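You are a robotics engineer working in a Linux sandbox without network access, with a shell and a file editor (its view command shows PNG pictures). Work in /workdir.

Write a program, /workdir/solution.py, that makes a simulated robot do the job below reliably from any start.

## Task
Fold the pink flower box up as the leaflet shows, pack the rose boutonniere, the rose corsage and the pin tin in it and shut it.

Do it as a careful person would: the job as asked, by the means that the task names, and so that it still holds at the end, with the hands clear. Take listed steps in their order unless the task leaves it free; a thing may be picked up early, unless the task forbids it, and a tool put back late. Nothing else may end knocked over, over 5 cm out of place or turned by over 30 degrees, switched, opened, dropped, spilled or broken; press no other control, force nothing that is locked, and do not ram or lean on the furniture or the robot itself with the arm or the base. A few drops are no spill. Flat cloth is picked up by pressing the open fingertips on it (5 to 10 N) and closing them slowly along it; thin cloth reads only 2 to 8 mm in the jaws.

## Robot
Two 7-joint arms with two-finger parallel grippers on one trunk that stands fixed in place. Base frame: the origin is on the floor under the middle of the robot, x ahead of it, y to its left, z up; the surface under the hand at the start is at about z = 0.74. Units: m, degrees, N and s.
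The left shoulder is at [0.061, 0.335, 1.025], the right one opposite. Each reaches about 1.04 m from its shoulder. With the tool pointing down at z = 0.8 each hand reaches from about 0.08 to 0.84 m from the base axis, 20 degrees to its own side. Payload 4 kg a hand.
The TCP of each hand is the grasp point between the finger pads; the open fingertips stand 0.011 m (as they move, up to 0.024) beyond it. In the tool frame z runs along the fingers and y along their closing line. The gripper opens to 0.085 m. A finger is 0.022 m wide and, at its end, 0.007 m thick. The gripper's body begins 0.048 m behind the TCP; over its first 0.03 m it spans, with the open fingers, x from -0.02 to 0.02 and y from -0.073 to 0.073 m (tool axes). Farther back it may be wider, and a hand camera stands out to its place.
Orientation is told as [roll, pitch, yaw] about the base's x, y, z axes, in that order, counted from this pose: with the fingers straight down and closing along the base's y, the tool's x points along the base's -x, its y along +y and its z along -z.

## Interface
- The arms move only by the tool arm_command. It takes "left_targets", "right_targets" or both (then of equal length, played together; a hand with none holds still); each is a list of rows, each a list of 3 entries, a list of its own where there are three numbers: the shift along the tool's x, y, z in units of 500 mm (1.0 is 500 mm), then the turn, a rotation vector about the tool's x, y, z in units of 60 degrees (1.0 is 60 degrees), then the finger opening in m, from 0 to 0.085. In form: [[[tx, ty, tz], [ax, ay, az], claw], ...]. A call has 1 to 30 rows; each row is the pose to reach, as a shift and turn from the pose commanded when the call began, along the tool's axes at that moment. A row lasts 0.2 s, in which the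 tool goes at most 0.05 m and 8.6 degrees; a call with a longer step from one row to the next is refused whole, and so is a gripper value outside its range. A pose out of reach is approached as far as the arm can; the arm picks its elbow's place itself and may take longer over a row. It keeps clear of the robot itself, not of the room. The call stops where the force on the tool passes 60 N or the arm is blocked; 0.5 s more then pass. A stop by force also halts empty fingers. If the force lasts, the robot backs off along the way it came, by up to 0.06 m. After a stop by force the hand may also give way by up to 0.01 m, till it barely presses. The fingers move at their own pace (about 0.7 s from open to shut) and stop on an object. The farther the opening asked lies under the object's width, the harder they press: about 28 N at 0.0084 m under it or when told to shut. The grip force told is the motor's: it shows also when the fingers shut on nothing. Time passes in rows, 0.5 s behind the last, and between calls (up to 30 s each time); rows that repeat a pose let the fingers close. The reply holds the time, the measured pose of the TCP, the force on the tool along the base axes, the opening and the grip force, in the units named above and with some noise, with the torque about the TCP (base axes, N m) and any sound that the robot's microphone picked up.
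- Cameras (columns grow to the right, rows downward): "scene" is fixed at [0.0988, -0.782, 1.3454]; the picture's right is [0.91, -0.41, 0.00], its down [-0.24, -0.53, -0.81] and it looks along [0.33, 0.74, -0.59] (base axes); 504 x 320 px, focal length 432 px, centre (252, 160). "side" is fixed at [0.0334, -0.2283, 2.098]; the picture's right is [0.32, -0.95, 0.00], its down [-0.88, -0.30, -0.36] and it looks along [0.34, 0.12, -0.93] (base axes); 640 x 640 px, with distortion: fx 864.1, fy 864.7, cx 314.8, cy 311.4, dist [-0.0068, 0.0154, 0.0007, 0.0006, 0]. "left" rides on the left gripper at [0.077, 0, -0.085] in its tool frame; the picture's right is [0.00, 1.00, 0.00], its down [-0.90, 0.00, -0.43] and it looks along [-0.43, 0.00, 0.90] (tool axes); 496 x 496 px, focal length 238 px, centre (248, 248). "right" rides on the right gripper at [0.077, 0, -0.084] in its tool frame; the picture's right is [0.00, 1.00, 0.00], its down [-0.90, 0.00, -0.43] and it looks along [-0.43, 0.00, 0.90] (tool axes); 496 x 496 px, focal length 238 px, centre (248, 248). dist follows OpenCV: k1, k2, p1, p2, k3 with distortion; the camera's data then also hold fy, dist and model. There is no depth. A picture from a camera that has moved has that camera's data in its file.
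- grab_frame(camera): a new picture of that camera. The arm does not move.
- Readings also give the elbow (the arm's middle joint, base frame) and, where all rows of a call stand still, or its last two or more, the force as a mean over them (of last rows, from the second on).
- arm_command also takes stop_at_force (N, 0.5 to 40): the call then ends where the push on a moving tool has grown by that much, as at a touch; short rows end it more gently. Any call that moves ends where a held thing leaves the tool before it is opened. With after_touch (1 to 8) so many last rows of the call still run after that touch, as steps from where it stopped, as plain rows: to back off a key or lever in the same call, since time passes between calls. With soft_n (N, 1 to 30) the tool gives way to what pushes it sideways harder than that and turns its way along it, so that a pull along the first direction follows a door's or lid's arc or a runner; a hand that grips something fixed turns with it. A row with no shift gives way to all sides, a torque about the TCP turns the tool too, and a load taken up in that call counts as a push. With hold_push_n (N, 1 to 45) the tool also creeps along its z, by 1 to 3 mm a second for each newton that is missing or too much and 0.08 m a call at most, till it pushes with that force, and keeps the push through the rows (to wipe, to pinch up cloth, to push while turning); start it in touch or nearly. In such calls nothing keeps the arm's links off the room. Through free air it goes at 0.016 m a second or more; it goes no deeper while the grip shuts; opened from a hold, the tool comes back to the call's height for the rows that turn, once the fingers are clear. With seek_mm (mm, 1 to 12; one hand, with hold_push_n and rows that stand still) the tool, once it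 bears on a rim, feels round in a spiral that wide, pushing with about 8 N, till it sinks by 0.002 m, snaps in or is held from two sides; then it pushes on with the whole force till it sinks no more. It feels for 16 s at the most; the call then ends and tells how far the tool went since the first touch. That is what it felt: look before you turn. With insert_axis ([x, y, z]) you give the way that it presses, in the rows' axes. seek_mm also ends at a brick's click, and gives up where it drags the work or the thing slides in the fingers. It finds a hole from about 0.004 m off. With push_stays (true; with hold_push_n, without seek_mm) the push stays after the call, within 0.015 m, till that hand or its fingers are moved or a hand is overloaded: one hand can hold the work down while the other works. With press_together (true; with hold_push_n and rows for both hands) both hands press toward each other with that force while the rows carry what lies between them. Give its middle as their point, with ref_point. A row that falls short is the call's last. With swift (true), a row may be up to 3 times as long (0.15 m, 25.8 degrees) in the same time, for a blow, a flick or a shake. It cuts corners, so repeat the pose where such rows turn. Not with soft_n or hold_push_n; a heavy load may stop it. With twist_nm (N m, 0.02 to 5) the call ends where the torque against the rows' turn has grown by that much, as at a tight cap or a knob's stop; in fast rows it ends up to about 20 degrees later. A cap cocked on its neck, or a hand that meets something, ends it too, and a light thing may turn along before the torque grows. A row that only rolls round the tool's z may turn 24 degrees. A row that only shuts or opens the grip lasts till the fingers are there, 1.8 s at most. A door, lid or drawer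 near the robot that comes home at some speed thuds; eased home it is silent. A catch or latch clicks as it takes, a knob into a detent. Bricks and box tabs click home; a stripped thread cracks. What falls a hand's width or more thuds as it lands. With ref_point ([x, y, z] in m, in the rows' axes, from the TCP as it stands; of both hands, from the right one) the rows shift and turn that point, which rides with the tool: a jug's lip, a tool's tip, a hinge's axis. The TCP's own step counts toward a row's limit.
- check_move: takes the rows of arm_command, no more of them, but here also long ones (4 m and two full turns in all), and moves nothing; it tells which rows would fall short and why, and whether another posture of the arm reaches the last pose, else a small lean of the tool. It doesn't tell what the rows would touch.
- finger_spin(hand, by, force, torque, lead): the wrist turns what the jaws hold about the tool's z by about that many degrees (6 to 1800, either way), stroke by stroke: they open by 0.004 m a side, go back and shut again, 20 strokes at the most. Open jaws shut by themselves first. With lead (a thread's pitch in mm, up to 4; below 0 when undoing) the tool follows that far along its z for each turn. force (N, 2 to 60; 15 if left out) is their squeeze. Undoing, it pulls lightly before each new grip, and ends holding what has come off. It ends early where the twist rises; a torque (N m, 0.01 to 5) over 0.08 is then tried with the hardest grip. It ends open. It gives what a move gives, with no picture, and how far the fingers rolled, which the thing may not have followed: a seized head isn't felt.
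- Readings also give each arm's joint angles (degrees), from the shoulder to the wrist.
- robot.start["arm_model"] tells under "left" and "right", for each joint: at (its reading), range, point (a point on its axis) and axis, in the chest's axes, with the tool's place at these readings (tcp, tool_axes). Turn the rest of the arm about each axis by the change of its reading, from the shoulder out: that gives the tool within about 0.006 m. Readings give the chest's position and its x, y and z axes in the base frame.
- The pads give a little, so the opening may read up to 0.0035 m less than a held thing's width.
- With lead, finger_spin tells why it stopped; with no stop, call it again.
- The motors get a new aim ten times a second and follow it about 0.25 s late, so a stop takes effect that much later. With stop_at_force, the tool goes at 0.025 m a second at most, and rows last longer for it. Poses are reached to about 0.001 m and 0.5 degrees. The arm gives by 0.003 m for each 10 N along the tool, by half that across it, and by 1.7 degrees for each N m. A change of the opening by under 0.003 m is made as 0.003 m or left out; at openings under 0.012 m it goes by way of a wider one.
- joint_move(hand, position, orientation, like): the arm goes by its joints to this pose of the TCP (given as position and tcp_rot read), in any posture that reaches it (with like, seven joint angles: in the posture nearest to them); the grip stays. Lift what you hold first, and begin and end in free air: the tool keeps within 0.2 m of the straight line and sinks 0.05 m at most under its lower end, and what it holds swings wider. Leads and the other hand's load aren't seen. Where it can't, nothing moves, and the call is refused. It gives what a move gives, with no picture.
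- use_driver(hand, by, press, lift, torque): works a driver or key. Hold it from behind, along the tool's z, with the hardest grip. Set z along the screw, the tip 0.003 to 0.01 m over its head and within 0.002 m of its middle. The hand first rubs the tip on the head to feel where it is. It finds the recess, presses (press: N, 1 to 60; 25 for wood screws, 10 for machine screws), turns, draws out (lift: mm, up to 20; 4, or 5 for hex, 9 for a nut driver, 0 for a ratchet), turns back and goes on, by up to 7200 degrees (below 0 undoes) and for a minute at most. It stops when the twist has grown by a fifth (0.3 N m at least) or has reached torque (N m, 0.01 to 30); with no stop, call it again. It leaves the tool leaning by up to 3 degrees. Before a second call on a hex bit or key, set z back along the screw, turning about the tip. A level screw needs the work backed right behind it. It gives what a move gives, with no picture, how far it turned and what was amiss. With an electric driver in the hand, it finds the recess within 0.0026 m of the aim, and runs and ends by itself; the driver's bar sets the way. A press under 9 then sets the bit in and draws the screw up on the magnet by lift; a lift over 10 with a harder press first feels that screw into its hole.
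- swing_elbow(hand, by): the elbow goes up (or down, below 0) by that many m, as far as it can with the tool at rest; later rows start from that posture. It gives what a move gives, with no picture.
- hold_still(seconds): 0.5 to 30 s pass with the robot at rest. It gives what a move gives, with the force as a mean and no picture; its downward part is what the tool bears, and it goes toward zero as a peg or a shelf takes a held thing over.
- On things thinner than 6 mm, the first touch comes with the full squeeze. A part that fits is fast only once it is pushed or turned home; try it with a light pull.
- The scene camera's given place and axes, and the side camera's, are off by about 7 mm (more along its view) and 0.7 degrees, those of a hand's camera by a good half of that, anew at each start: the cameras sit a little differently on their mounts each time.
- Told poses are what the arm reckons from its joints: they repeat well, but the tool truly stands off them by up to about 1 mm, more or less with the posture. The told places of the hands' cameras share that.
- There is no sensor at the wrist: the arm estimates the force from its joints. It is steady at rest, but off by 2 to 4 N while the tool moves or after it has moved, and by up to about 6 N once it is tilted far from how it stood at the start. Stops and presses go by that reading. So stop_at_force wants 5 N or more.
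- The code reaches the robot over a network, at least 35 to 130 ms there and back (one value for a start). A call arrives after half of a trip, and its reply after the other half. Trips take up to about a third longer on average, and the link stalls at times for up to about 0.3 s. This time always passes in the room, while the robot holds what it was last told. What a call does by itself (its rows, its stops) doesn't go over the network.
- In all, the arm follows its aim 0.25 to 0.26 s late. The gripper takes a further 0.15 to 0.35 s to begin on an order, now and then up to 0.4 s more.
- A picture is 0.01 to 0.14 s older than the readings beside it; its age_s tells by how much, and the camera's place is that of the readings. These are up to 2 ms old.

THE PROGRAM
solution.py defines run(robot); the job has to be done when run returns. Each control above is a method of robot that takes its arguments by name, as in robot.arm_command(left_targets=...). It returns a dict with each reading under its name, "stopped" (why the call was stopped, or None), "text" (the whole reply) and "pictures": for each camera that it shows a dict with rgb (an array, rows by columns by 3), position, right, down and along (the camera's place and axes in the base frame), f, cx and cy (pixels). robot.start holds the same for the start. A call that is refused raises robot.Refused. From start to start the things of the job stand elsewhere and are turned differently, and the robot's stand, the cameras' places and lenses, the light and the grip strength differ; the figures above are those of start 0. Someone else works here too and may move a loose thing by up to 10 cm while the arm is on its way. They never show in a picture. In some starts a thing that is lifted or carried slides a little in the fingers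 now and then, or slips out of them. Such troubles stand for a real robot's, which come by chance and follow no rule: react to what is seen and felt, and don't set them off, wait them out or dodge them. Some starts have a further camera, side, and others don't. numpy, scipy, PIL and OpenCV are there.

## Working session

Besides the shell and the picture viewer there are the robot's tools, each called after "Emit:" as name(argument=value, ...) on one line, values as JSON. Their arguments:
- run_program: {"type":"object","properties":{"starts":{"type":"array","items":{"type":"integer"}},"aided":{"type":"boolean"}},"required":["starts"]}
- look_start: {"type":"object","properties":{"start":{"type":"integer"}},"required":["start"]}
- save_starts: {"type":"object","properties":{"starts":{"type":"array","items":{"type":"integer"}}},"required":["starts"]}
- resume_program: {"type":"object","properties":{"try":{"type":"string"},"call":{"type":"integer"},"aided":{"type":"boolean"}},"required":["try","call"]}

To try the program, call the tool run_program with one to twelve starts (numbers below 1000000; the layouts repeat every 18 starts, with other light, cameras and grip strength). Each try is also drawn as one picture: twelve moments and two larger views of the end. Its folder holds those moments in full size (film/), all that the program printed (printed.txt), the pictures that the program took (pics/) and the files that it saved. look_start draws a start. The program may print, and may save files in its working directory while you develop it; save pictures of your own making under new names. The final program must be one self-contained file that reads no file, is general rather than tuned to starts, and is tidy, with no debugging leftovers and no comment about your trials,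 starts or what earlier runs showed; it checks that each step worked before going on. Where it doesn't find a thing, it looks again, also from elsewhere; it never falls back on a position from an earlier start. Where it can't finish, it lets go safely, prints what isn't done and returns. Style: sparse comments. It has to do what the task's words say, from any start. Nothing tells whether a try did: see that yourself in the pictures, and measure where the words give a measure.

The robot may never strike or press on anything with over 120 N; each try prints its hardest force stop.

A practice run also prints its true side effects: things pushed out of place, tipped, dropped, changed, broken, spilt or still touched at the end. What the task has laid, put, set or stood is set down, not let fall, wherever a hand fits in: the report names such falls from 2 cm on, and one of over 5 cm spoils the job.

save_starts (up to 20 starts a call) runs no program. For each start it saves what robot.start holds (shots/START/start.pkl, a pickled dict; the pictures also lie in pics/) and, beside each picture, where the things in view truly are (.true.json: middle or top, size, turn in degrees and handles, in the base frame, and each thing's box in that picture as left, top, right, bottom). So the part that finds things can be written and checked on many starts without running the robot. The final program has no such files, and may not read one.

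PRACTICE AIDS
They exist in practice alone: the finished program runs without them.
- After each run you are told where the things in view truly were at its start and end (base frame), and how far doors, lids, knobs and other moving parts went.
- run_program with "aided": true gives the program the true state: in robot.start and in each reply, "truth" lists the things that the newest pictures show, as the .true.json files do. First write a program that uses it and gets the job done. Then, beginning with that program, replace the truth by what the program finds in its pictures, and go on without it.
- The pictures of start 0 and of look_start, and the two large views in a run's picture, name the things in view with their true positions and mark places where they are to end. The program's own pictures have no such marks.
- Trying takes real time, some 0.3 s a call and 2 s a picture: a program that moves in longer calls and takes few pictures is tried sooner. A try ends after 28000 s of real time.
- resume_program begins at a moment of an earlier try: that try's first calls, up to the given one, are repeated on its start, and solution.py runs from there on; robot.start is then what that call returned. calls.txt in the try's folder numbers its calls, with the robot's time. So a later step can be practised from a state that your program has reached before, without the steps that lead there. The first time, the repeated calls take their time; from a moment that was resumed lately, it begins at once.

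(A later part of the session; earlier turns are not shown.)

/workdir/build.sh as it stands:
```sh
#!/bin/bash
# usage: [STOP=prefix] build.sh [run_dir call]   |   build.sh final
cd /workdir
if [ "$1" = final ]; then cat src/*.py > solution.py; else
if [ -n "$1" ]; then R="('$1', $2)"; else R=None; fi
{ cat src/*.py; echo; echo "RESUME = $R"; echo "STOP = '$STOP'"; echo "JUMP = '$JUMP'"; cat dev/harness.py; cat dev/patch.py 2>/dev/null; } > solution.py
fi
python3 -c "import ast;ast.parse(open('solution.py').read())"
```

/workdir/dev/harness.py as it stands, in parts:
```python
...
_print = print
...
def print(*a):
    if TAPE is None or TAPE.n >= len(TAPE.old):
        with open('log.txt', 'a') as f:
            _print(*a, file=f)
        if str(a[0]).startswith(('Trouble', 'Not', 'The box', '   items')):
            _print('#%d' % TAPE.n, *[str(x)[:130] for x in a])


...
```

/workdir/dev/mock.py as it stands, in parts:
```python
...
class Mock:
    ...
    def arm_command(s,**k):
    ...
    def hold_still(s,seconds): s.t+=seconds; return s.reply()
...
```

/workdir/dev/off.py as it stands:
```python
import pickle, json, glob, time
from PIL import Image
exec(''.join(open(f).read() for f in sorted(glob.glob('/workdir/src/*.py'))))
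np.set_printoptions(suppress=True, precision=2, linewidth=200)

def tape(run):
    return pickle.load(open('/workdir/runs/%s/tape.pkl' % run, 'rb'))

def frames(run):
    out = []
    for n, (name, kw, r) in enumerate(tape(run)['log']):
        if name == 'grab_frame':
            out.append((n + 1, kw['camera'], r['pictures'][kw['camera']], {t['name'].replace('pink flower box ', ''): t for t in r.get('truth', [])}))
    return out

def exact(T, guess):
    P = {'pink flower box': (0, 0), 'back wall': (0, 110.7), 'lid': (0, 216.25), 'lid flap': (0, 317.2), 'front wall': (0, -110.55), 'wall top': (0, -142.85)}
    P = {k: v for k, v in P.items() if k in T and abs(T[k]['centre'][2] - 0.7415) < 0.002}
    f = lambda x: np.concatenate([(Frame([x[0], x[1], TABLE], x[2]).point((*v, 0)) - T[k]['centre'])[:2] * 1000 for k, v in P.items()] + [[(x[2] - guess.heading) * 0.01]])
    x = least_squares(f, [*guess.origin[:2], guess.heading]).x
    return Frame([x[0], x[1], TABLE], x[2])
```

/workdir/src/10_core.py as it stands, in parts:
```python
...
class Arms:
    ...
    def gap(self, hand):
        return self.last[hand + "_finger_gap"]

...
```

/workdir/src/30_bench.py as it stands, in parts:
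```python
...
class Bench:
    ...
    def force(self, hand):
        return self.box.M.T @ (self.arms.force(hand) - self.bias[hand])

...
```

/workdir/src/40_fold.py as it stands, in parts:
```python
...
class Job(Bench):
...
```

```bash
cd /workdir && cat dev/harness.py dev/gt.py dev/cors.py; cat src/30_bench.py
```

```text
import pickle, os


class Tape:
    def __init__(self, robot, resume):
        self.robot, self.log, self.old, self.n = robot, [], [], 0
        self.Refused = robot.Refused
        self.start = robot.start
        self.T = {}
        if resume:
            d = pickle.load(open('/workdir/runs/%s/tape.pkl' % resume[0], 'rb'))
            self.start, self.old = d['start'], d['log'][:resume[1]]

    def __getattr__(self, name):
        def call(**kw):
            if self.n < len(self.old):
                nm, okw, r = self.old[self.n]
                if nm != name or str(okw)[:4000] != str(kw)[:4000]:
                    if not getattr(Tape, 'warned', 0) or nm != name:
                        _print('TAPE MISMATCH at', self.n + 1, nm, name, 'of', len(self.old)); Tape.warned = 1
            else:
                try:
                    r = getattr(self.robot, name)(**kw)
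                except self.Refused as e:
                    r = ('refused', str(e))
            self.n += 1
            self.log.append((name, kw, r))
            if isinstance(r, tuple):
                print('REFUSED', name, r[1][:300])
                raise self.Refused(r[1])
            if name == 'grab_frame':
                for t in r.get('truth', []):
                    self.T[t['name'].replace('pink flower box ', '')] = dict(t, call=self.n)
            extra = [l[:170] for l in r['text'].split('\n') if not l.startswith(('stops so far', 't:', 'left_', 'right_', 'chest')) and 'joints allow' not in l and l.strip() not in ('', 'taken')]
            if extra and name != 'check_move':
                print('  #%d' % self.n, *extra)
            return r
        return call

    def save(self):
        pickle.dump({'start': self.start, 'log': self.log, 'fits': FITS}, open('tape.pkl', 'wb'))


_print = print
TAPE = None
FITS = []


def print(*a):
    if TAPE is None or TAPE.n >= len(TAPE.old):
        with open('log.txt', 'a') as f:
            _print(*a, file=f)
        if str(a[0]).startswith(('Trouble', 'Not', 'The box', '   items')):
            _print('#%d' % TAPE.n, *[str(x)[:130] for x in a])


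def short(n):
    return n if n == 'lid' else ''.join(w[0] for w in n.split())


def fresh(k):
    return {n: t for n, t in TAPE.T.items() if t['call'] > TAPE.n - k}


def tell(box, k=2):
    T = fresh(k)
    b = T.get('pink flower box')
    s = ' '.join('%s=%.0f' % (short(n), t['now']) for n, t in sorted(T.items()) if abs(t.get('now', 0)) > 1.5)
    if b:
        s += ' | off %s %.1f t%s' % (np.round(box.local(b['centre'])[:2], 1), (b['yaw'] + 90 - box.heading + 90) % 180 - 90, b['tilt'])
    return s


def say(job, tag, hands=HANDS):
    A = job.arms
    print('#%d' % TAPE.n, tag, *['%s %s F%s g%.1f' % (h[0], np.round(job.tip(h), 1), np.round(job.box.M.T @ A.force(h), 1), A.gap(h) * 1000) for h in hands])


def peek(job, *cams):
    for c in cams or ('side',):
        try:
            TAPE.grab_frame(camera=c)
        except TAPE.Refused:
            pass
    print('   #%d T' % TAPE.n, tell(job.box, len(cams) or 1))


_fit_box = fit_box


def fit_box(views, box, angles, free=(), mounts=None):
    r = _fit_box(views, box, angles, free, mounts)
    FITS.append((TAPE.n, len(views), box.origin, box.heading, angles, free, r[0].origin, r[0].heading, r[1], r[2], dict(views[0].mounts)))
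    print('  #%d fit%d %.2f' % (TAPE.n, len(views), r[2]), np.round(r[0].origin[:2], 3), '%.1f' % r[0].heading,
          *['%s=%.0f' % (n if isinstance(n, str) else n[0][0] + '-+'[n[1] > 0], r[1][n]) for n in free], '| T', tell(r[0], min(2, len(views))),
          *([np.round(m, 1) for m in mounts.values()] if mounts else []))
    return r


_shows_out = View.shows_out


def shows_out(self, box, angles, rival):
    folded = cv2.dilate(self.silhouette(box, slabs(angles).values()), np.ones((7, 7), np.uint8))
    region = (self.silhouette(box, slabs({**angles, **rival}).values()) > folded) & (self.clear > 0)
    print('  #%d out %d/%d | T' % (TAPE.n, self.pink[region].sum(), region.sum()), tell(box, 1))
    return _shows_out(self, box, angles, rival)


View.shows_out = shows_out
_bare = View.bare


def bare(self, points):
    r = _bare(self, points)
    print('  #%d bare %.2f' % (TAPE.n, r))
    return r


View.bare = bare
_spot_items = spot_items


def spot_items(view, box, angles, item, look):
    r = _spot_items(view, box, angles, item, look)
    t = TAPE.T.get(item.name)
    if r:
        print('  #%d spot' % TAPE.n, view.hand, *['%s %.0f l%.0f' % (np.round(p[:2], 3), bearing(a), l) for p, a, l, *_ in r], '| T', t and (t['centre'], t['yaw'], t['tilt']))
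    return r


_newly = newly_covered


def newly_covered(view, box, item, packed):
    m = _newly(view, box, item, packed)
    t = TAPE.T.get(item.name)
    s = m is not None and sighting(item, box.point(FLOOR[m > 0]))
    print('  #%d tray' % TAPE.n, s and '%d %s %.0f l%.0f' % (m.sum(), np.round(box.local(s.spot)[:2]), bearing(s.axis), s.length), '| T', t and (np.round(box.local(t['centre'])), t['yaw'], t['tilt']))
    return m


_plan_slide = plan_slide


def plan_slide(ground, box, shoulders):
    r = _plan_slide(ground, box, shoulders)
    if r:
        print('  plan', np.round(r[-1].origin[:2], 3), r[-1].heading, len(r), 'edge %.3f' % ground.edge)
    return r


_attempt = Job.attempt


def attempt(self, name, step):
    print('#%d t=%.0f' % (TAPE.n, self.arms.last['t']), name)
    ok = _attempt(self, name, step)
    if name.startswith(('packing', 'shutting')):
        print('   items', *['%s %s t%s' % (i.name[5:9], np.round(self.box.local(TAPE.T[i.name]['centre'])), TAPE.T[i.name]['tilt']) for i in ITEMS if i.name in fresh(4)])
    if STOP and name.startswith(STOP):
        raise SystemExit
    return ok


Job.attempt = attempt
_run = run



def jump(job):
    """Rebuilds the job's state at the resumed call without replaying the steps."""
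    d = pickle.load(open('/workdir/runs/%s/tape.pkl' % RESUME[0], 'rb'))
    job.find_blank()
    A, n = job.arms, RESUME[1]
    A.last = TAPE.start
    A.cmd = {h: A.pose(h) for h in HANDS}
    for name, kw, r in TAPE.old:
        if isinstance(r, tuple) or name in ('grab_frame', 'hold_still'):
            continue
        A.last = r
        if name == 'joint_move':
            A.cmd[kw['hand']] = np.array(kw['position']), from_rpy(kw['orientation'])
        for h in HANDS:
            if kw.get(h + '_targets'):
                (p, R), (t, a, A.claw[h]) = A.cmd[h], kw[h + '_targets'][-1]
                A.cmd[h] = p + R @ t * 0.5, R @ Rot.from_rotvec(np.array(a) * math.radians(60)).as_matrix()
            if r['stopped']:
                A.cmd[h] = A.pose(h)
    TAPE.log, TAPE.n = list(TAPE.old), n
    FITS[:] = [f for f in d['fits'] if f[0] <= n]
    f = [f for f in d['fits'] if f[0] > n][0]
    job.box, job.angles = Frame(f[2], f[3]), dict(f[4])
    for k in job.angles:
        if k in ('back', 'flap') or k[0] == 'wing':
            job.angles[k] = {'back': 38, 'flap': 64}.get(k, 90)
    job.angles.pop('lid', 0)
    for h in HANDS:
        if job.tip(h)[2] < 20:
            job.holding = h, None


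_steps = Job.steps


def steps(self):
    all = _steps(self)
    if JUMP:
        jump(self)
        all = all[[n.startswith(JUMP) for n, _ in all].index(True):]
    return all


Job.steps = steps


def run(robot):
    global TAPE
    np.set_printoptions(suppress=True, linewidth=200)
    TAPE = Tape(robot, RESUME)
    try:
        _run(TAPE)
    except SystemExit:
        pass
    finally:
        TAPE.save()
exec(open('/workdir/dev/off.py').read())
import sys
t=tape(sys.argv[1]); h=sys.argv[2]; last=None
for n in range(int(sys.argv[3])-1,int(sys.argv[4])+1):
    name,kw,r=t['log'][n-1]
    if not isinstance(r,dict) or 't' not in r: continue
    if last is not None and kw.get(h+'_targets'): print('#%d r%d cmd%.1f %.1fs gap%.1f f%.1f'%(n,len(kw[h+'_targets']),kw[h+'_targets'][-1][2]*1000,r['t']-last,r[h+'_finger_gap']*1000,r[h+'_grasp_force']),(r['stopped'] or '')[8:17], end=' | ')
    last=r['t']
print()
exec(open('/workdir/dev/off.py').read())
import sys
for run in sys.argv[1:]:
    try: t=tape(run); L=open('/workdir/runs/%s/log.txt'%run).read().split('\n')
    except Exception: continue
    a=[int(l.split()[0][1:]) for l in L if l.startswith('#') and 'packing the rose corsage' in l]
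    b=[int(l.split()[0][1:]) for l in L if l.startswith('#') and 'packing the pin' in l] or [10**6]
    if not a: continue
    s=[]
    for n,(name,kw,r) in enumerate(t['log'],1):
        if not a[0]<n<b[0] or name!='arm_command' or not isinstance(r,dict): continue
        for h in HANDS:
            if not kw.get(h+'_targets'): continue
            c=kw[h+'_targets'][-1][2]*1000; f=r[h+'_grasp_force']; g=r[h+'_finger_gap']*1000
            z=(r[h+'_position'][2]-TABLE+from_rpy(r[h+'_tcp_rot'])[2,2]*tip_length(g/1000))*1000
            if 30<c<55 and len(s)<7: s.append('%.0f:%.1f/%.1f z%.1f F%.0f%s'%(c,g,f,z,r[h+'_wrist_force'][2],'!' if r['stopped'] else ''))
    print(run,'gs%.0f'%max(r['left_grasp_force'] for _,_,r in t['log'][:60] if isinstance(r,dict) and 'left_grasp_force' in r),' | '.join(s[:7]))


# Places high over the table to look from: x, y to either side of the box, and the tilt outward.
LOOKOUTS = ((0.42, 0.32, 20), (0.42, 0.30, -5), (0.46, 0.52, 10), (0.46, 0.17, 10))
HIGH = TABLE + 0.38


class Bench:
    """Both hands and their cameras at the box. One hand comes from the box's front, the other from its lid."""

    def __init__(self, robot):
        self.arms = Arms(robot)
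        self.mounts = {h: np.zeros(6) for h in HANDS}
        self.bias = {h: np.zeros(3) for h in HANDS}
        self.box = self.ground = self.holding = self.coming = None
        self.angles = {}
        self.packed = np.zeros(FLOOR.shape[:2], np.uint8)
        self.tilted, self.tried = 0.0, 0

    @property
    def front(self):
        return "right" if self.box.heading > 0 else "left"

    @property
    def back(self):
        return other(self.front)

    def end(self, hand):
        return -1 if hand == self.front else 1

    def finger(self, hand, tip, lean=0.0, box=None):
        """Shut jaws, across the box, leaning toward the hand's own end as nearly by this much as the arm allows."""
        e, chain, poses = self.end(hand), self.arms.chain[hand], []
        for a in [lean] + sorted(range(-8, 40), key=lambda a: abs(a - lean)):
            corner = UP * 11 * (abs(sin(a)) - sin(lean))
            poses.append((box or self.box).pose(tip + corner, [0, -e * sin(a), -cos(a)], [0, e * cos(a), -sin(a)]))
            if not chain.strain(*poses[-1][:2]):
                break
        return min(poses, key=lambda pose: abs(chain.strain(*pose[:2])))

    def lead(self, hand, y, z, lean):
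        """The same on the box's middle line, placed by the fingertips' leading edge."""
        return self.finger(hand, np.array([0, y + 11 * self.end(hand) * cos(lean), z - 11 * sin(lean)]), lean)

    def lengthwise(self, y, z, lean=0.0, gap=0.0):
        """The front hand with its jaws closing along the box, placed by the leading finger's outer corner."""
        u = np.array([0, cos(lean), sin(lean)])
        return self.box.pose(np.array([0, y, z]) - u * (gap / 2 + FINGER), [0, sin(lean), -cos(lean)], AHEAD, gap / 1000)

    def astride(self, y, z, lean, gap):
        """The same, placed by the trailing finger's inner corner."""
        return self.lengthwise(y + (gap + FINGER) * cos(lean), z + (gap + FINGER) * sin(lean), lean, gap)

    def tip(self, hand, commanded=False):
        p, R = self.arms.cmd[hand] if commanded else self.arms.pose(hand)
        return self.box.local(p + R[:, 2] * tip_length(self.arms.claw[hand]))

    def force(self, hand):
        return self.box.M.T @ (self.arms.force(hand) - self.bias[hand])

    def tare(self, hand):
        self.bias[hand] = self.arms.force(hand)

    def nudge(self, hand, by, step=0.004):
        self.arms.shift(hand, self.box.M @ np.asarray(by, float) / 1000, step, rest=2)

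    def bear(self, hand, want):
        for _ in range(4):
            miss = self.force(hand) - want
            if np.abs(miss).max() < 2.5:
                break
            self.nudge(hand, np.clip(miss * [0.7, 0.7, 0.5], -8, 8))

    def rise(self, hand, z):
        height = self.tip(hand, True)[2]
        if height < z:
            self.arms.lift(hand, self.arms.cmd[hand][0][2] + (z - height) / 1000)

    def land(self, hand, pose_at):
        """Brings the fingertips down beside the card, till they just touch the table or, beyond its edge, a little lower."""
        self.arms.move({hand: [pose_at(200), pose_at(40)]})
        self.arms.move({hand: [pose_at(4)]}, rest=2, stop_at_force=9)
        self.tare(hand)
        self.nudge(hand, (0, 0, -4.5))
        for _ in range(4):
            if self.force(hand)[2] > (2 if self.tip(hand)[2] < 0 else 5):
                break
            self.nudge(hand, (0, 0, -1))

    def push_edge(self, hand, inward, newtons, farthest):
        """Pushes on till the card pushes back this hard; tells whether it did within so many mm."""
        start = self.tip(hand)
        for _ in range(12):
            miss = newtons + self.force(hand) @ inward
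            if miss < 1.5:
                return True
            if (self.tip(hand) - start) @ inward > farthest:
                break
            self.nudge(hand, inward * min(0.6 * miss, 7.0))
        return False

    def ready(self, hand):
        """Lifts a hand off the box, to where its camera looks along it."""
        if self.holding and self.holding[0] == hand:
            self.holding = None
        self.rise(hand, 90)
        self.rise(hand, 200)
        p, R, _ = self.finger(hand, (0, -130, 200) if hand == self.front else (0, 300, 230), 20)
        self.arms.travel(hand, p, R)
        if self.arms.claw[hand] and hand != self.arms.carrier:
            self.arms.grip(hand, 0)

    def hands_off(self):
        if self.holding:
            self.ready(self.holding[0])

    def hold(self, hand, y, want):
        """Presses the card down on its middle line with this force."""
        if self.holding != (hand, y):
            self.hands_off()
            self.ready(other(hand))
            self.arms.travel(hand, *self.finger(hand, (0, y, 200), 20)[:2])
            self.arms.move({hand: [self.finger(hand, (0, y, 90), 20)]}, rest=1)
            self.locate(self.look_both())
            self.arms.move({hand: [self.finger(hand, (0, y, 70), 20), self.finger(hand, (0, y, 12), 20)]}, rest=2, stop_at_force=9)
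            self.tare(hand)
            self.nudge(hand, (0, 0, -9))
            self.holding = hand, y
            self.bear(hand, want)
            self.locate([self.look(other(hand))])
            if np.linalg.norm(self.tip(hand)[:2] - (0, y)) > 10:
                raise Trouble("the box has moved")
        self.bear(hand, want)

    def clear_brink(self, rim):
        """Draws the held card out over the table's edge if it ends just short of it, where fingertips would catch."""
        inset = 1000 * (self.box.point(rim)[0] - self.ground.edge)
        if -2 < inset < 10:
            hand, y = self.holding
            want, by = self.force(hand), inset + 6
            self.bear(hand, (0, 0, 10))
            self.nudge(hand, (-2 * by - 4, 0, 0))  # the fingertips slip by half their way
            self.box = Frame(self.box.point((-by, 0, 0)), self.box.heading)
            self.hands_off()
            self.hold(hand, y, want)

    def withdraw(self):
        """Backs both hands off along their fingers and lifts them well over the box."""
        self.holding = None
        for hand in HANDS:
            p, R = self.arms.cmd[hand]
            if p[2] < TABLE + 0.24:
                with suppress(OutOfReach):
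                    self.arms.move({hand: [(self.arms.chain[hand].within(p - 0.07 * R[:, 2], R), R, self.arms.claw[hand])]})
                with suppress(OutOfReach):
                    self.arms.lift(hand, max(TABLE + 0.26, self.arms.cmd[hand][0][2]))

    def look(self, hand):
        return View(self.arms.robot.grab_frame(camera=hand)["pictures"][hand], hand, self.mounts)

    def look_both(self):
        return [self.look(hand) for hand in HANDS]

    def survey(self, lookout=LOOKOUTS[0], go=None):
        x, y, tilt = lookout
        A, middle = self.arms, np.clip(self.box.origin[1], -0.08, 0.08) if self.box else 0
        for hand in sorted(HANDS, key=lambda h: A.cmd[h][0][1] * A.chain[h].side):
            pose = np.array([x, middle + y * A.chain[hand].side, HIGH]), aim([sin(tilt), 0, -cos(tilt)], AHEAD)
            (go or A.travel)(hand, *pose)
            if abs(A.joints(hand)[2]) > 35:  # the upper arm winds up where it stands upright
                A.swing(hand, *pose)
            if A.claw[hand] and hand != self.arms.carrier:
                A.grip(hand, 0)
        return self.look_both()

    def fit(self, views, box, angles):
        """Only the creases of a tray that isn't locked yet may have changed for good."""
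        locked = angles.get("front") == 90
        loose = [name for name in angles if not locked and (name in ("front", "inner") or name[0] == "side")]
        sprung = [name for name in angles if name in ("back", "lid", "flap") or name[0] == "wing"]
        if angles.get("tipped") and "flap" in angles:  # with both its ends free to turn, nothing would place the box lengthwise
            sprung.remove("flap")
        box, fitted, found = fit_box(views, box, angles, loose + sprung)
        return box, {**angles, **{name: fitted[name] for name in loose}}, found

    def locate(self, views):
        """Brings the box's place up to date; a single picture counts only where it shows a clear shift."""
        box, angles, found = self.fit(views, self.box, self.angles)
        if found < 0.5:
            raise Trouble("the box isn't seen where it should be")
        if len(views) > 1 or np.linalg.norm(box.origin - self.box.origin) > 0.005:
            self.box, self.angles = box, angles

    def confirm(self, hand, folded, slack):
        """Looks whether the creases have stayed at these angles rather than the slack ones."""
        angles = {**self.angles, **folded}
        self.rise(hand, 90)
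        self.rise(hand, 200)
        counts = self.look(hand).shows_out(self.box, angles, slack)
        self.ready(hand)
        card, seen = counts + self.look(hand).shows_out(self.box, angles, slack)
        if card >= 0.4 * seen:
            raise Trouble("the card hasn't stayed as it was folded")
        self.angles = angles

    def find_box(self):
        """Looks for the box all over the table, as it was last seen or as the work in hand would leave it."""
        near, headings = (self.box.origin, self.box.heading + np.arange(-36, 37, 6)) if self.box else ((0.5, 0, TABLE), range(0, 360, 6))
        for lookout in LOOKOUTS:
            views = self.survey(lookout)
            states = [self.angles] + ([{**self.angles, **self.coming}] if self.coming else [])
            box, angles, found = max((self.fit(views, search_box(views, near, a, headings), a) for a in states), key=lambda fit: fit[2])
            if found > 0.5:
                self.box, self.angles = box, angles
                return views
        raise Trouble("the box isn't to be seen")
```

```bash
cd /workdir && python3 dev/cors.py runs/073_start* runs/077_start* runs/078_start* 2>&1 | tail -80; sed -n '450,470p' runs/078_start220/calls.txt | cut -c1-300
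```

```text
450 793.6 s arm_command
451 794.7 s arm_command
452 796.9 s arm_command
453 797.0 s grab_frame
454 799.2 s arm_command
455 799.4 s grab_frame
456 802.8 s arm_command
457 803.6 s arm_command
458 804.7 s hold_still
459 805.8 s hold_still
460 807.0 s hold_still
461 808.1 s hold_still
462 809.9 s arm_command
463 812.2 s arm_command
464 813.4 s arm_command
465 815.2 s arm_command
466 816.2 s arm_command
467 818.9 s arm_command
468 821.5 s arm_command
469 821.6 s grab_frame
470 821.7 s grab_frame
```

```bash
cd /workdir && python3 dev/cors.py $(cd runs; ls -d 073_* 077_* 078_*) 2>&1 | cut -c1-150; python3 - <<'E'
exec(open('/workdir/dev/off.py').read())
t=tape('078_start220')
for n in (454,456,457,458,462):
    print(n,t['log'][n-1][0], str(t['log'][n-1][1])[:300]); print(t['log'][n-1][2]['text'][:900]); print()
E
```

```text
073_start201 gs16 44:47.6/10.0 z10.4 F1 | 44:47.6/9.5 z41.3 F-0 | 44:47.2/9.0 z215.7 F-1 | 44:46.8/8.2 z214.3 F0 | 44:46.8/8.6 z89.2 F0 | 44:46.8/8.1 
073_start202 gs31 44:46.0/9.1 z10.8 F3 | 44:46.0/9.1 z41.0 F1 | 44:46.0/9.1 z214.5 F1 | 44:46.0/9.0 z214.2 F1 | 44:46.0/8.7 z213.4 F0 | 44:46.0/9.1 z8
073_start203 gs29 44:47.5/10.5 z9.4 F3 | 44:47.3/10.8 z39.6 F-0 | 44:47.3/10.2 z89.7 F-0 | 44:47.3/10.6 z88.0 F1 | 44:47.3/10.3 z87.9 F1 | 44:47.3/10.
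073_start204 gs36 44:47.2/11.6 z11.1 F4 | 44:47.2/12.1 z41.1 F-2 | 44:47.2/12.2 z215.3 F-0 | 44:47.2/11.9 z215.6 F-1 | 44:47.2/12.3 z214.1 F-1 | 44:47
073_start205 gs18 44:48.0/6.9 z10.4 F4 | 44:48.0/6.7 z40.4 F2 | 44:48.0/6.4 z215.8 F0 | 44:48.0/6.9 z213.8 F2 | 44:48.0/7.2 z89.5 F2 | 44:48.0/6.9 z58
073_start206 gs15 44:47.6/10.7 z10.6 F2 | 44:47.6/10.5 z41.2 F-1 | 44:47.6/10.2 z215.6 F1 | 44:47.6/10.3 z214.7 F-0 | 44:47.6/10.2 z89.5 F-1 | 44:47.6
077_start207 gs23 44:47.5/9.1 z10.7 F3 | 44:47.5/9.1 z41.1 F0 | 44:47.5/9.2 z215.0 F-1 | 44:47.5/9.2 z214.6 F1 | 44:47.5/9.4 z89.6 F1 | 44:47.5/9.2 z5
077_start209 gs21 44:47.9/8.8 z10.5 F2 | 44:47.6/7.9 z40.8 F-2 | 44:47.6/8.5 z216.3 F-1 | 44:47.6/8.1 z214.3 F-1 | 44:47.6/7.7 z89.1 F-1 | 44:47.6/8.6
077_start210 gs20 44:47.6/9.9 z11.0 F1 | 44:47.6/9.6 z41.5 F-3 | 44:47.6/8.9 z91.4 F-2 | 44:47.6/9.5 z89.6 F-2 | 44:47.6/9.5 z89.7 F-1 | 44:47.6/10.1 
077_start211 gs25 44:46.3/12.6 z10.6 F5 | 44:46.3/12.2 z40.9 F-1 | 44:46.3/12.0 z215.5 F-1 | 44:46.3/11.7 z214.5 F2 | 44:46.3/11.9 z89.2 F0 | 44:46.3/
077_start213 gs22 44:47.6/10.8 z10.7 F5 | 44:47.6/9.9 z40.5 F1 | 44:47.6/10.3 z215.1 F0 | 44:47.6/10.2 z215.6 F0 | 44:47.6/10.0 z214.2 F0 | 44:47.6/9.
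077_start214 gs26 44:46.7/12.0 z10.6 F3 | 44:46.7/11.9 z40.2 F-0 | 44:46.7/12.1 z90.0 F-1 | 44:46.7/12.1 z88.9 F-0 | 44:46.7/11.7 z88.7 F0 | 44:46.7/1
077_start215 gs22 44:47.4/12.0 z10.6 F4 | 44:47.4/11.3 z40.6 F-0 | 44:47.4/11.6 z90.4 F-0 | 44:47.4/12.1 z90.8 F1 | 44:47.4/11.6 z89.5 F1 | 44:47.4/12
077_start221 gs26 44:47.1/10.9 z9.7 F0 | 44:47.1/10.7 z40.4 F-0 | 44:47.1/10.2 z90.1 F-0 | 44:47.1/10.2 z88.6 F-2 | 44:47.1/10.3 z88.6 F-2 | 44:47.1/1
077_start222 gs26 44:47.1/10.9 z10.7 F2 | 44:47.1/10.5 z41.1 F-1 | 44:47.1/10.8 z215.5 F-1 | 44:47.1/11.3 z215.4 F-0 | 44:47.1/11.2 z214.5 F-1 | 44:47
077_start223 gs34 44:47.6/11.0 z10.9 F2 | 44:47.3/10.3 z41.0 F-0 | 44:47.3/11.1 z216.0 F-2 | 44:47.3/11.4 z215.0 F-1 | 44:47.3/11.1 z89.5 F-2 | 44:47.
078_start216 gs32 44:47.3/10.7 z10.7 F4 | 44:47.3/11.5 z40.8 F-1 | 44:47.3/11.3 z215.6 F0 | 44:47.3/11.3 z215.4 F2 | 44:47.3/11.0 z214.5 F0 | 44:47.3/
078_start217 gs32 44:46.6/10.1 z10.8 F4 | 44:46.6/9.8 z40.7 F0 | 44:46.6/10.0 z214.9 F-0 | 44:46.6/9.7 z215.7 F1 | 44:46.6/10.0 z214.4 F-0 | 44:46.6/1
078_start218 gs37 44:47.2/11.8 z10.2 F-1 | 44:47.2/11.8 z39.8 F-1 | 44:47.2/12.5 z90.7 F-1 | 44:47.2/12.4 z90.3 F-0 | 44:47.2/12.0 z89.1 F-1 | 44:47.2
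078_start219 gs26 44:47.6/9.8 z10.6 F4 | 44:47.6/9.0 z40.4 F-3 | 44:47.6/9.3 z216.2 F-1 | 44:47.6/9.1 z214.4 F0 | 44:47.6/9.6 z88.9 F-3 | 44:47.6/9.6 
078_start220 gs26 44:52.9/0.9 z10.7 F-1! | 44:44.0/0.5 z9.0 F-1 | 48:47.9/0.0 z9.6 F-1 | 44:44.5/1.1 z9.6 F-0 | 48:47.9/0.1 z10.1 F-0 | 44:44.0/0.2 z9
078_start224 gs23 44:47.3/11.7 z10.2 F1 | 44:47.3/11.4 z40.7 F-2 | 44:47.3/11.6 z215.0 F-1 | 44:47.3/11.2 z214.3 F-1 | 44:47.3/11.0 z88.7 F1 | 44:47.3
078_start226 gs28 44:46.9/10.3 z9.6 F4 | 44:46.9/9.7 z39.7 F-0 | 44:46.9/9.7 z215.3 F1 | 44:46.9/9.8 z214.1 F1 | 44:46.9/9.8 z214.0 F-1 | 44:46.9/9.6 
078_start230 gs32 44:47.5/10.7 z11.0 F6 | 44:47.5/10.3 z41.0 F-0 | 44:47.5/10.4 z216.2 F2 | 44:47.5/9.9 z214.4 F1 | 44:47.5/9.9 z89.3 F2 | 44:47.5/10.
078_start231 gs25 44:46.9/10.7 z9.5 F2 | 44:46.9/10.7 z39.8 F1 | 44:46.9/10.1 z214.6 F-0 | 44:46.9/10.1 z214.6 F-1 | 44:46.9/10.3 z213.5 F-0 | 44:46.9
078_start232 gs35 44:47.2/12.3 z11.1 F6 | 44:47.2/12.7 z41.6 F1 | 44:47.2/12.4 z91.7 F-1 | 44:47.2/12.9 z89.6 F0 | 44:47.2/12.3 z89.6 F1 | 44:47.2/13.
078_start239 gs28 44:47.6/10.2 z11.1 F2 | 44:47.6/9.6 z40.5 F-3 | 44:47.6/10.3 z90.9 F-1 | 44:47.6/9.2 z90.1 F-1 | 44:47.6/10.0 z89.4 F-1 | 44:47.6/9.
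078_start241 gs33 44:47.6/10.0 z10.4 F0 | 44:47.6/9.4 z40.0 F-3 | 44:47.6/9.9 z214.6 F-2 | 44:47.6/10.2 z214.2 F-3 | 44:47.6/10.2 z213.5 F0 | 44:47.6/
454 arm_command {'left_targets': [[[-7.688368619429602e-19, -2.3405901842062023e-19, 0.03500000000000015], [0.0, 0.0, 0.0], 0.072], [[-1.5376737238859155e-18, -4.681180368412389e-19, 0.07000000000000008], [7.35651049675026e-34, 0.0, 0.0], 0.072], [[-1.5376737238859155e-18, -4.681180368412389e-19, 0.0700000000000000
t: 799.2
left_position: [0.5734, 0.3913, 0.7714]
left_tcp_rot: [-0.1, 0.0, -120.9]
left_wrist_force: [0.2, 0.4, -0.9]
left_torque: [-0.01, -0.06, 0.29]
left_finger_gap: 0.0728
left_grasp_force: 0.0
left_joint angles: [14.8, 51.1, 37.0, 92.1, -37.6, 50.0, -22.1]
left_elbow: [0.3811, 0.252, 1.286]
right_position: [0.4195, -0.3248, 1.1197]
right_tcp_rot: [0.2, 19.8, -179.9]
right_wrist_force: [1.0, 1.6, 1.1]
right_torque: [-0.19, 0.27, -0.08]
right_finger_gap: 0.0
right_grasp_force: 28.7
right_joint angles: [31.3, -9.7, 24.6, 104.2, 7.0, 65.0, -8.0]
right_elbow: [0.005, -0.3712, 1.44]
left joints allow a turn about the tool's z of: [270.0, -170.0]
chest position: [0.0001, -0.0001, 1.0248]
chest axes: [[1.0, 0.0, 0.0], [0.0, 1.0, 0.0], [0.0, 0.0, 1.0]]

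456 arm_command {'left_targets': [[[0.0, 0.0, 0.0], [0.0, 0.0, 0.0], 0.0435], [[0.0, 0.0, 0.0], [0.0, 0.0, 0.0], 0.0435], [[0.0, 0.0, 0.0], [0.0, 0.0, 0.0], 0.0435], [[0.0, 0.0, 0.0], [0.0, 0.0, 0.0], 0.0435], [[0.0, 0.0, 0.0], [0.0, 0.0, 0.0], 0.0435], [[0.0, 0.0, 0.0], [0.0, 0.0, 0.0], 0.0435]]}
t: 802.8
left_position: [0.5745, 0.3915, 0.771]
left_tcp_rot: [-0.1, -0.1, -121.0]
left_wrist_force: [-0.4, 0.4, -0.9]
left_mean force: [-0.25, 0.36, 0.74]
left_torque: [-0.08, -0.2, 0.24]
left_finger_gap: 0.0529
left_grasp_force: 0.9
left_joint angles: [14.7, 51.2, 37.0, 91.8, -37.6, 50.1, -22.1]
left_elbow: [0.381, 0.2519, 1.2851]
right_position: [0.4195, -0.3248, 1.1197]
right_tcp_rot: [0.2, 19.9, -179.9]
right_wrist_force: [1.0, 1.5, 1.1]
right_mean force: [1.07, 1.55, 1.16]
right_torque: [-0.18, 0.27, -0.07]
right_finger_gap: 0.0
right_grasp_force: 28.9
right_joint angles: [31.3, -9.7, 24.6, 104.2, 7.0, 65.0, -8.0]
right_elbow: [0.0049, -0.37, 1.44]
left joints allow a turn about the tool's z of: [270.0, -170.0]
chest position: [0.0001, -0.0001, 1.0248]
chest axes: [[1.0, 0.0, 0.0], [0.0, 1.0, 0.0], [0.0, 0.0, 1.0]]
stopped in row 6 (left hand): the held thing left the tool; the com

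457 arm_command {'left_targets': [[[-0.0009466786715666002, -0.00046558790696455305, -0.0003949662111276423], [-0.001665197250209331, 0.0016681343735490013, 0.001681392844870964], 0.0435]], 'right_targets': [[[0.0011441000294461778, 0.0002550341765695564, -0.000223054977034618], [0.0027646650395298754, 0.0016639299
t: 803.6
left_position: [0.5743, 0.3916, 0.7708]
left_tcp_rot: [-0.1, -0.1, -121.0]
left_wrist_force: [-0.4, 0.2, -1.1]
left_torque: [-0.01, -0.17, 0.36]
left_finger_gap: 0.044
left_grasp_force: 0.5
left_joint angles: [14.7, 51.2, 36.9, 91.9, -37.7, 50.0, -22.1]
left_elbow: [0.381, 0.253, 1.2859]
right_position: [0.4195, -0.3248, 1.1197]
right_tcp_rot: [0.2, 19.9, -179.9]
right_wrist_force: [1.1, 1.6, 1.2]
right_torque: [-0.2, 0.27, -0.08]
right_finger_gap: 0.0
right_grasp_force: 28.8
right_joint angles: [31.3, -9.7, 24.6, 104.2, 7.0, 65.0, -8.0]
right_elbow: [0.0049, -0.37, 1.44]
left joints allow a turn about the tool's z of: [270.0, -170.0]
right joints allow a turn about the tool's z of: [170.0, -250.0]
chest position: [0.0001, -0.0001, 1.0248]
chest axes: [[1.0, 0.0, 0.0], [0.0, 1.0, 0.0], [0.0, 0.0, 1.0]]

458 hold_still {'seconds': 0.5}
t: 804.7
left_position: [0.5743, 0.3915, 0.7708]
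left_tcp_rot: [-0.1, -0.1, -121.0]
left_wrist_force: [-0.4, 0.2, -1.2]
left_mean force: [-0.47, 0.23, -1.17]
left_torque: [-0.02, -0.18, 0.36]
left_finger_gap: 0.044
left_grasp_force: 0.7
left_joint angles: [14.7, 51.2, 36.9, 91.9, -37.7, 50.0, -22.1]
left_elbow: [0.381, 0.253, 1.2859]
right_position: [0.4195, -0.3248, 1.1197]
right_tcp_rot: [0.2, 19.8, -179.9]
right_wrist_force: [0.9, 1.6, 1.2]
right_mean force: [1.04, 1.57, 1.17]
right_torque: [-0.2, 0.26, -0.07]
right_finger_gap: 0.0
right_grasp_force: 28.4
right_joint angles: [31.3, -9.7, 24.6, 104.2, 7.0, 65.0, -8.0]
right_elbow: [0.0049, -0.37, 1.44]
chest position: [0.0001, -0.0001, 1.0248]
chest axes: [[1.0, 0.0, 0.0], [0.0, 1.0, 0.0], [0.0, 0.0, 1.0]]

462 arm_command {'left_targets': [[[0.0, 0.0, 0.0], [0.0, 0.0, 0.0], 0.0475], [[0.0, 0.0, 0.0], [0.0, 0.0, 0.0], 0.0475], [[0.0, 0.0, 0.0], [0.0, 0.0, 0.0], 0.0475], [[0.0, 0.0, 0.0], [0.0, 0.0, 0.0], 0.0475], [[0.0, 0.0, 0.0], [0.0, 0.0, 0.0], 0.0475], [[0.0, 0.0, 0.0], [0.0, 0.0, 0.0], 0.0475]]}
t: 809.9
left_position: [0.5743, 0.3915, 0.7708]
left_tcp_rot: [-0.1, -0.1, -121.0]
left_wrist_force: [-0.4, 0.3, -1.0]
left_mean force: [-0.51, 0.25, -1.09]
left_torque: [-0.03, -0.18, 0.35]
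left_finger_gap: 0.0479
left_grasp_force: 0.0
left_joint angles: [14.7, 51.2, 36.9, 91.9, -37.7, 50.0, -22.1]
left_elbow: [0.381, 0.253, 1.2859]
right_position: [0.4195, -0.3248, 1.1197]
right_tcp_rot: [0.2, 19.9, -179.9]
right_wrist_force: [1.1, 1.6, 1.1]
right_mean force: [1.08, 1.54, 1.17]
right_torque: [-0.19, 0.27, -0.07]
right_finger_gap: 0.0
right_grasp_force: 28.6
right_joint angles: [31.3, -9.7, 24.6, 104.2, 7.0, 65.0, -8.0]
right_elbow: [0.0049, -0.37, 1.44]
left joints allow a turn about the tool's z of: [270.0, -170.0]
chest position: [0.0001, -0.0001, 1.0248]
chest axes: [[1.0, 0.0, 0.0], [0.0, 1.0, 0.0], [0.0, 0.0, 1.0]]
```

```bash
cd /workdir && cat > dev/patch.py <<'E'


def close_on(self, hand, item):
    A = self.arms
    def tr(tag):
        _print(tag, 't%.2f gap%.1f f%.1f Fz%.1f' % (A.last['t'], A.gap(hand) * 1000, A.last[hand + '_grasp_force'], A.force(hand)[2]), (A.last['stopped'] or '')[:60])
    tr('start')
    A.last = A.robot.arm_command(**{hand + '_targets': [[[0, 0, 0], [0, 0, 0], 0.0435]]})
    tr('close')
    for _ in range(6):
        A.last = A.robot.hold_still(seconds=0.5)
        tr('hold')
    raise SystemExit


Job.close_on = close_on
E
JUMP="packing the rose corsage" ./build.sh 078_start220 455; grep -n "packing" runs/078_start220/log.txt; sed -n '/packing the rose corsage/,+25p' runs/078_start220/log.txt | cut -c1-200
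```

```text
59:#341 t=643 packing the rose boutonniere
68:#441 t=780 packing the rose corsage
75:Trouble in packing the rose corsage: the rose corsage isn't rightly in the jaws
83:Trouble in packing the rose corsage: the rose corsage isn't rightly in the jaws
91:Trouble in packing the rose corsage: the rose corsage isn't rightly in the jaws
103:#568 t=961 packing the pin tin
#441 t=780 packing the rose corsage
  #446 fit2 0.97 [ 0.4   -0.005] 84.7 back=39 w-=96 w+=95 flap=64 | T 
  #446 spot left [0.572 0.389] 151 l52 | T None
  #449 spot left [0.574 0.391] 149 l50 | T None
  #453 bare 0.00
  #455 bare 0.01
  #456 stopped in row 6 (left hand): the held thing left the tool; the commanded pose is now the measured one
Trouble in packing the rose corsage: the rose corsage isn't rightly in the jaws
  #470 fit2 0.97 [ 0.399 -0.005] 84.7 back=39 w-=96 w+=94 flap=63 | T 
  #472 tray False | T None
  #476 fit2 0.98 [ 0.399 -0.005] 84.6 back=39 w-=96 w+=95 flap=64 | T 
  #476 spot left [0.574 0.388] 150 l45 | T None
  #479 spot left [0.575 0.391] 150 l45 | T None
  #483 bare 0.00
  #485 bare 0.00
Trouble in packing the rose corsage: the rose corsage isn't rightly in the jaws
  #500 fit2 0.98 [ 0.4   -0.005] 84.6 back=39 w-=96 w+=95 flap=64 | T 
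  #502 tray False | T None
  #506 fit2 0.97 [ 0.4   -0.005] 84.7 back=39 w-=96 w+=95 flap=64 | T 
  #506 spot left [0.575 0.387] 151 l45 | T None
  #509 spot left [0.576 0.39 ] 151 l45 | T None
  #513 bare 0.00
  #515 bare 0.01
Trouble in packing the rose corsage: the rose corsage isn't rightly in the jaws
  #529 fit2 0.98 [ 0.399 -0.005] 84.7 back=39 w-=96 w+=94 flap=64 | T 
  #531 tray False | T None
```

```bash
cd /workdir && ./build.sh 078_start220 455
```

```text
(no output)
```

Emit:
resume_program(try="078_start220", call=455, aided=true)

```text
start 220: the program ran to its end; ended at 799 s after 0 calls; force stops 0; side effects: none; picture: runs/079_start220/film.png
truly, at the start (base frame, m): pink flower box middle [0.4, -0.045, 0.741], turned -1.0 degrees; rose boutonniere middle [0.478, -0.348, 0.753], turned 6.0 degrees; pink flower box inside top [0.4, -0.044, 0.743], turned -1.0 degrees; rose corsage middle [0.573, 0.391, 0.755], turned 154.0 degrees; pin tin middle [0.27, -0.434, 0.75], turned -97.0 degrees; flower box leaflet middle [0.719, 0.076, 0.873], turned -93.0 degrees; pink flower box right front ear middle [0.513, -0.156, 0.741], turned to -0.0 degrees (shut 90.0, open 0.0); pink flower box inner wall middle [0.396, -0.22, 0.741], turned to -0.0 degrees (shut 90.0, open 0.0); pink flower box right back ear middle [0.518, 0.059, 0.741], turned to 0.0 degrees (shut 90.0, open 0.0); pink flower box wall top middle [0.397, -0.188, 0.741], turned to -0.0 degrees (shut 90.0, open 0.0); pink flower box right side middle [0.516, -0.048, 0.741], turned to -0.0 degrees (shut 90.0, open 0.0); pink flower box right lid wing middle [0.51, 0.172, 0.741], turned to 0.0 degrees (shut 90.0, open 0.0); pink flower box back wall middle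 [0.403, 0.065, 0.741], turned to -0.0 degrees (shut 90.0, open 0.0); pink flower box front wall middle [0.397, -0.156, 0.741], turned to -0.0 degrees (shut 90.0, open 0.0); pink flower box lid middle [0.406, 0.171, 0.741], turned to 0.0 degrees (shut 90.0, open 0.0); pink flower box left back ear middle [0.288, 0.065, 0.741], turned to 0.0 degrees (shut 90.0, open 0.0)
truly, at the end (base frame, m): pink flower box middle [0.4, -0.003, 0.741], turned -5.0 degrees; rose boutonniere middle [0.418, -0.005, 0.756], turned -5.0 degrees; pink flower box inside top [0.4, -0.001, 0.743], turned -5.0 degrees; rose corsage middle [0.573, 0.391, 0.755], turned 154.0 degrees; pin tin middle [0.27, -0.434, 0.75], turned -97.0 degrees; pink flower box lid flap middle [0.422, 0.235, 0.9], turned to 62.8 degrees (shut 90.0, open 0.0); pink flower box right lid wing middle [0.497, 0.162, 0.847], turned to 91.9 degrees (shut 90.0, open 0.0); pink flower box lid middle [0.417, 0.182, 0.827], turned to 0.0 degrees (shut 90.0, open 0.0); pink flower box left lid wing middle [0.335, 0.178, 0.847], turned to 92.0 degrees (shut 90.0, open 0.0); pink flower box back wall middle [0.409, 0.101, 0.76], turned to 39.5 degrees (shut 90.0, open 0.0); pink flower box right back ear middle [0.464, 0.072, 0.771], turned to 85.3 degrees (shut 90.0, open 0.0); flower box leaflet middle [0.719, 0.076, 0.873], turned -93.0 degrees; pink flower box left back ear middle [0.35, 0.082, 0.771], turned to 86.0 degrees (shut 90.0, open 0.0); pink flower box wall top middle [0.392, -0.081, 0.8], turned to 81.3 degrees (shut 90.0, open 0.0); pink flower box right side middle [0.486, -0.011, 0.771], turned to 89.1 degrees (shut 90.0, open 0.0); pink flower box right front ear middle [0.45, -0.087, 0.771], turned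 to 89.6 degrees (shut 90.0, open 0.0)
truly, parts that move: pink flower box right front ear turns from 90 (shut) to 0 (open) degrees: -0 at the start, -69.5 to 144.5 on the way, 89.6 at the end; pink flower box inner wall turns from 90 (shut) to 0 (open) degrees: -0 at the start, -0 to 108.5 on the way, 97.9 at the end; pink flower box right back ear turns from 90 (shut) to 0 (open) degrees: 0 at the start, -69.4 to 143.7 on the way, 85.3 at the end; pink flower box wall top turns from 90 (shut) to 0 (open) degrees: -0 at the start, -0 to 97.5 on the way, 81.3 at the end; pink flower box right side turns from 90 (shut) to 0 (open) degrees: -0 at the start, -0 to 158.3 on the way, 89.1 at the end; pink flower box right lid wing turns from 90 (shut) to 0 (open) degrees: 0 at the start, 0 to 155.5 on the way, 91.9 at the end; pink flower box back wall turns from 90 (shut) to 0 (open) degrees: -0 at the start, -0.1 to 50.1 on the way, 39.5 at the end; pink flower box front wall turns from 90 (shut) to 0 (open) degrees: -0 at the start, -0 to 90.5 on the way, 89.6 at the end
start t656.80 gap36.1 f0.0 Fz0.3 
TAPE MISMATCH at 355 arm_command arm_command of 455
close t659.20 gap16.0 f0.1 Fz0.2 
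hold t660.30 gap16.0 f0.0 Fz0.2 
hold t661.40 gap16.0 f0.1 Fz0.2 
hold t662.50 gap16.0 f0.1 Fz0.2 
hold t663.60 gap16.0 f0.2 Fz0.2 
TAPE MISMATCH at 360 arm_command hold_still of 455
hold t665.90 gap19.9 f0.0 Fz0.1 
TAPE MISMATCH at 361 arm_command hold_still of 455
hold t668.10 gap14.8 f0.0 Fz0.1
```

```bash
cd /workdir && cat > dev/patch.py <<'E'


_close_on = Job.close_on


def close_on(self, hand, item):
    if 'corsage' not in item.name:
        return _close_on(self, hand, item)
    A = self.arms
    def tr(tag):
        _print(tag, 't%.2f gap%.1f f%.1f Fz%.1f' % (A.last['t'], A.gap(hand) * 1000, A.last[hand + '_grasp_force'], A.force(hand)[2]), (A.last['stopped'] or '')[:60])
    tr('start')
    A.last = A.robot.arm_command(**{hand + '_targets': [[[0, 0, 0], [0, 0, 0], 0.0435]]})
    tr('close')
    for _ in range(6):
        A.last = A.robot.hold_still(seconds=0.5)
        tr('hold')
    raise SystemExit


Job.close_on = close_on
E
./build.sh 078_start220 455
```

```text
(no output)
```

Emit:
resume_program(try="078_start220", call=455, aided=false)

```text
start 220: the program ran to its end; ended at 813 s after 7 calls; force stops 0; side effects: corsage is still touched; picture: runs/080_start220/film.png
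truly, at the start (base frame, m): pink flower box middle [0.4, -0.045, 0.741], turned -1.0 degrees; rose boutonniere middle [0.478, -0.348, 0.753], turned 6.0 degrees; pink flower box inside top [0.4, -0.044, 0.743], turned -1.0 degrees; rose corsage middle [0.573, 0.391, 0.755], turned 154.0 degrees; pin tin middle [0.27, -0.434, 0.75], turned -97.0 degrees; flower box leaflet middle [0.719, 0.076, 0.873], turned -93.0 degrees; pink flower box right front ear middle [0.513, -0.156, 0.741], turned to -0.0 degrees (shut 90.0, open 0.0); pink flower box inner wall middle [0.396, -0.22, 0.741], turned to -0.0 degrees (shut 90.0, open 0.0); pink flower box right back ear middle [0.518, 0.059, 0.741], turned to 0.0 degrees (shut 90.0, open 0.0); pink flower box wall top middle [0.397, -0.188, 0.741], turned to -0.0 degrees (shut 90.0, open 0.0); pink flower box right side middle [0.516, -0.048, 0.741], turned to -0.0 degrees (shut 90.0, open 0.0); pink flower box right lid wing middle [0.51, 0.172, 0.741], turned to 0.0 degrees (shut 90.0, open 0.0); pink flower box back wall middle [0.403, 0.065, 0.741], turned to -0.0 degrees (shut 90.0, open 0.0); pink flower box front wall middle [0.397, -0.156, 0.741], turned to -0.0 degrees (shut 90.0, open 0.0); pink flower box lid middle [0.406, 0.171, 0.741], turned to 0.0 degrees (shut 90.0, open 0.0); pink flower box left back ear middle [0.288, 0.065, 0.741], turned to 0.0 degrees (shut 90.0, open 0.0)
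truly, at the end (base frame, m): pink flower box middle [0.4, -0.003, 0.741], turned -5.0 degrees; rose boutonniere middle [0.418, -0.005, 0.756], turned -5.0 degrees; pink flower box inside top [0.4, -0.001, 0.743], turned -5.0 degrees; rose corsage middle [0.574, 0.391, 0.755], turned 154.0 degrees; pin tin middle [0.27, -0.434, 0.75], turned -97.0 degrees; pink flower box lid flap middle [0.422, 0.235, 0.9], turned to 62.8 degrees (shut 90.0, open 0.0); pink flower box right lid wing middle [0.497, 0.162, 0.847], turned to 91.9 degrees (shut 90.0, open 0.0); pink flower box lid middle [0.417, 0.182, 0.827], turned to 0.0 degrees (shut 90.0, open 0.0); pink flower box left lid wing middle [0.335, 0.178, 0.847], turned to 92.0 degrees (shut 90.0, open 0.0); pink flower box back wall middle [0.409, 0.101, 0.76], turned to 39.5 degrees (shut 90.0, open 0.0); pink flower box right back ear middle [0.464, 0.072, 0.771], turned to 85.3 degrees (shut 90.0, open 0.0); flower box leaflet middle [0.719, 0.076, 0.873], turned -93.0 degrees; pink flower box left back ear middle [0.35, 0.082, 0.771], turned to 86.0 degrees (shut 90.0, open 0.0); pink flower box wall top middle [0.392, -0.081, 0.8], turned to 81.3 degrees (shut 90.0, open 0.0); pink flower box right side middle [0.486, -0.011, 0.771], turned to 89.1 degrees (shut 90.0, open 0.0); pink flower box front wall middle [0.392, -0.085, 0.771], turned to 89.6 degrees (shut 90.0, open 0.0)
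truly, parts that move: pink flower box right front ear turns from 90 (shut) to 0 (open) degrees: -0 at the start, -0 to -0 on the way, -0 at the end; pink flower box inner wall turns from 90 (shut) to 0 (open) degrees: -0 at the start, -0 to -0 on the way, -0 at the end; pink flower box right back ear turns from 90 (shut) to 0 (open) degrees: 0 at the start, 0 to 85.3 on the way, 85.3 at the end; pink flower box wall top turns from 90 (shut) to 0 (open) degrees: -0 at the start, -0 to 81.3 on the way, 81.3 at the end; pink flower box right side turns from 90 (shut) to 0 (open) degrees: -0 at the start, -0 to 89.1 on the way, 89.1 at the end; pink flower box right lid wing turns from 90 (shut) to 0 (open) degrees: 0 at the start, 0 to 91.9 on the way, 91.9 at the end; pink flower box back wall turns from 90 (shut) to 0 (open) degrees: -0 at the start, -0 to 39.5 on the way, 39.5 at the end; pink flower box front wall turns from 90 (shut) to 0 (open) degrees: -0 at the start, -0 to 89.6 on the way, 89.6 at the end
start t799.20 gap72.8 f0.0 Fz-0.9 
close t805.80 gap45.9 f8.6 Fz1.5 
hold t806.90 gap45.9 f8.4 Fz1.6 
hold t808.00 gap45.9 f8.4 Fz1.6 
hold t809.10 gap45.9 f8.9 Fz1.7 
hold t810.30 gap45.9 f8.7 Fz1.5 
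hold t811.40 gap45.9 f8.7 Fz1.5 
hold t812.50 gap45.9 f9.0 Fz1.7
```

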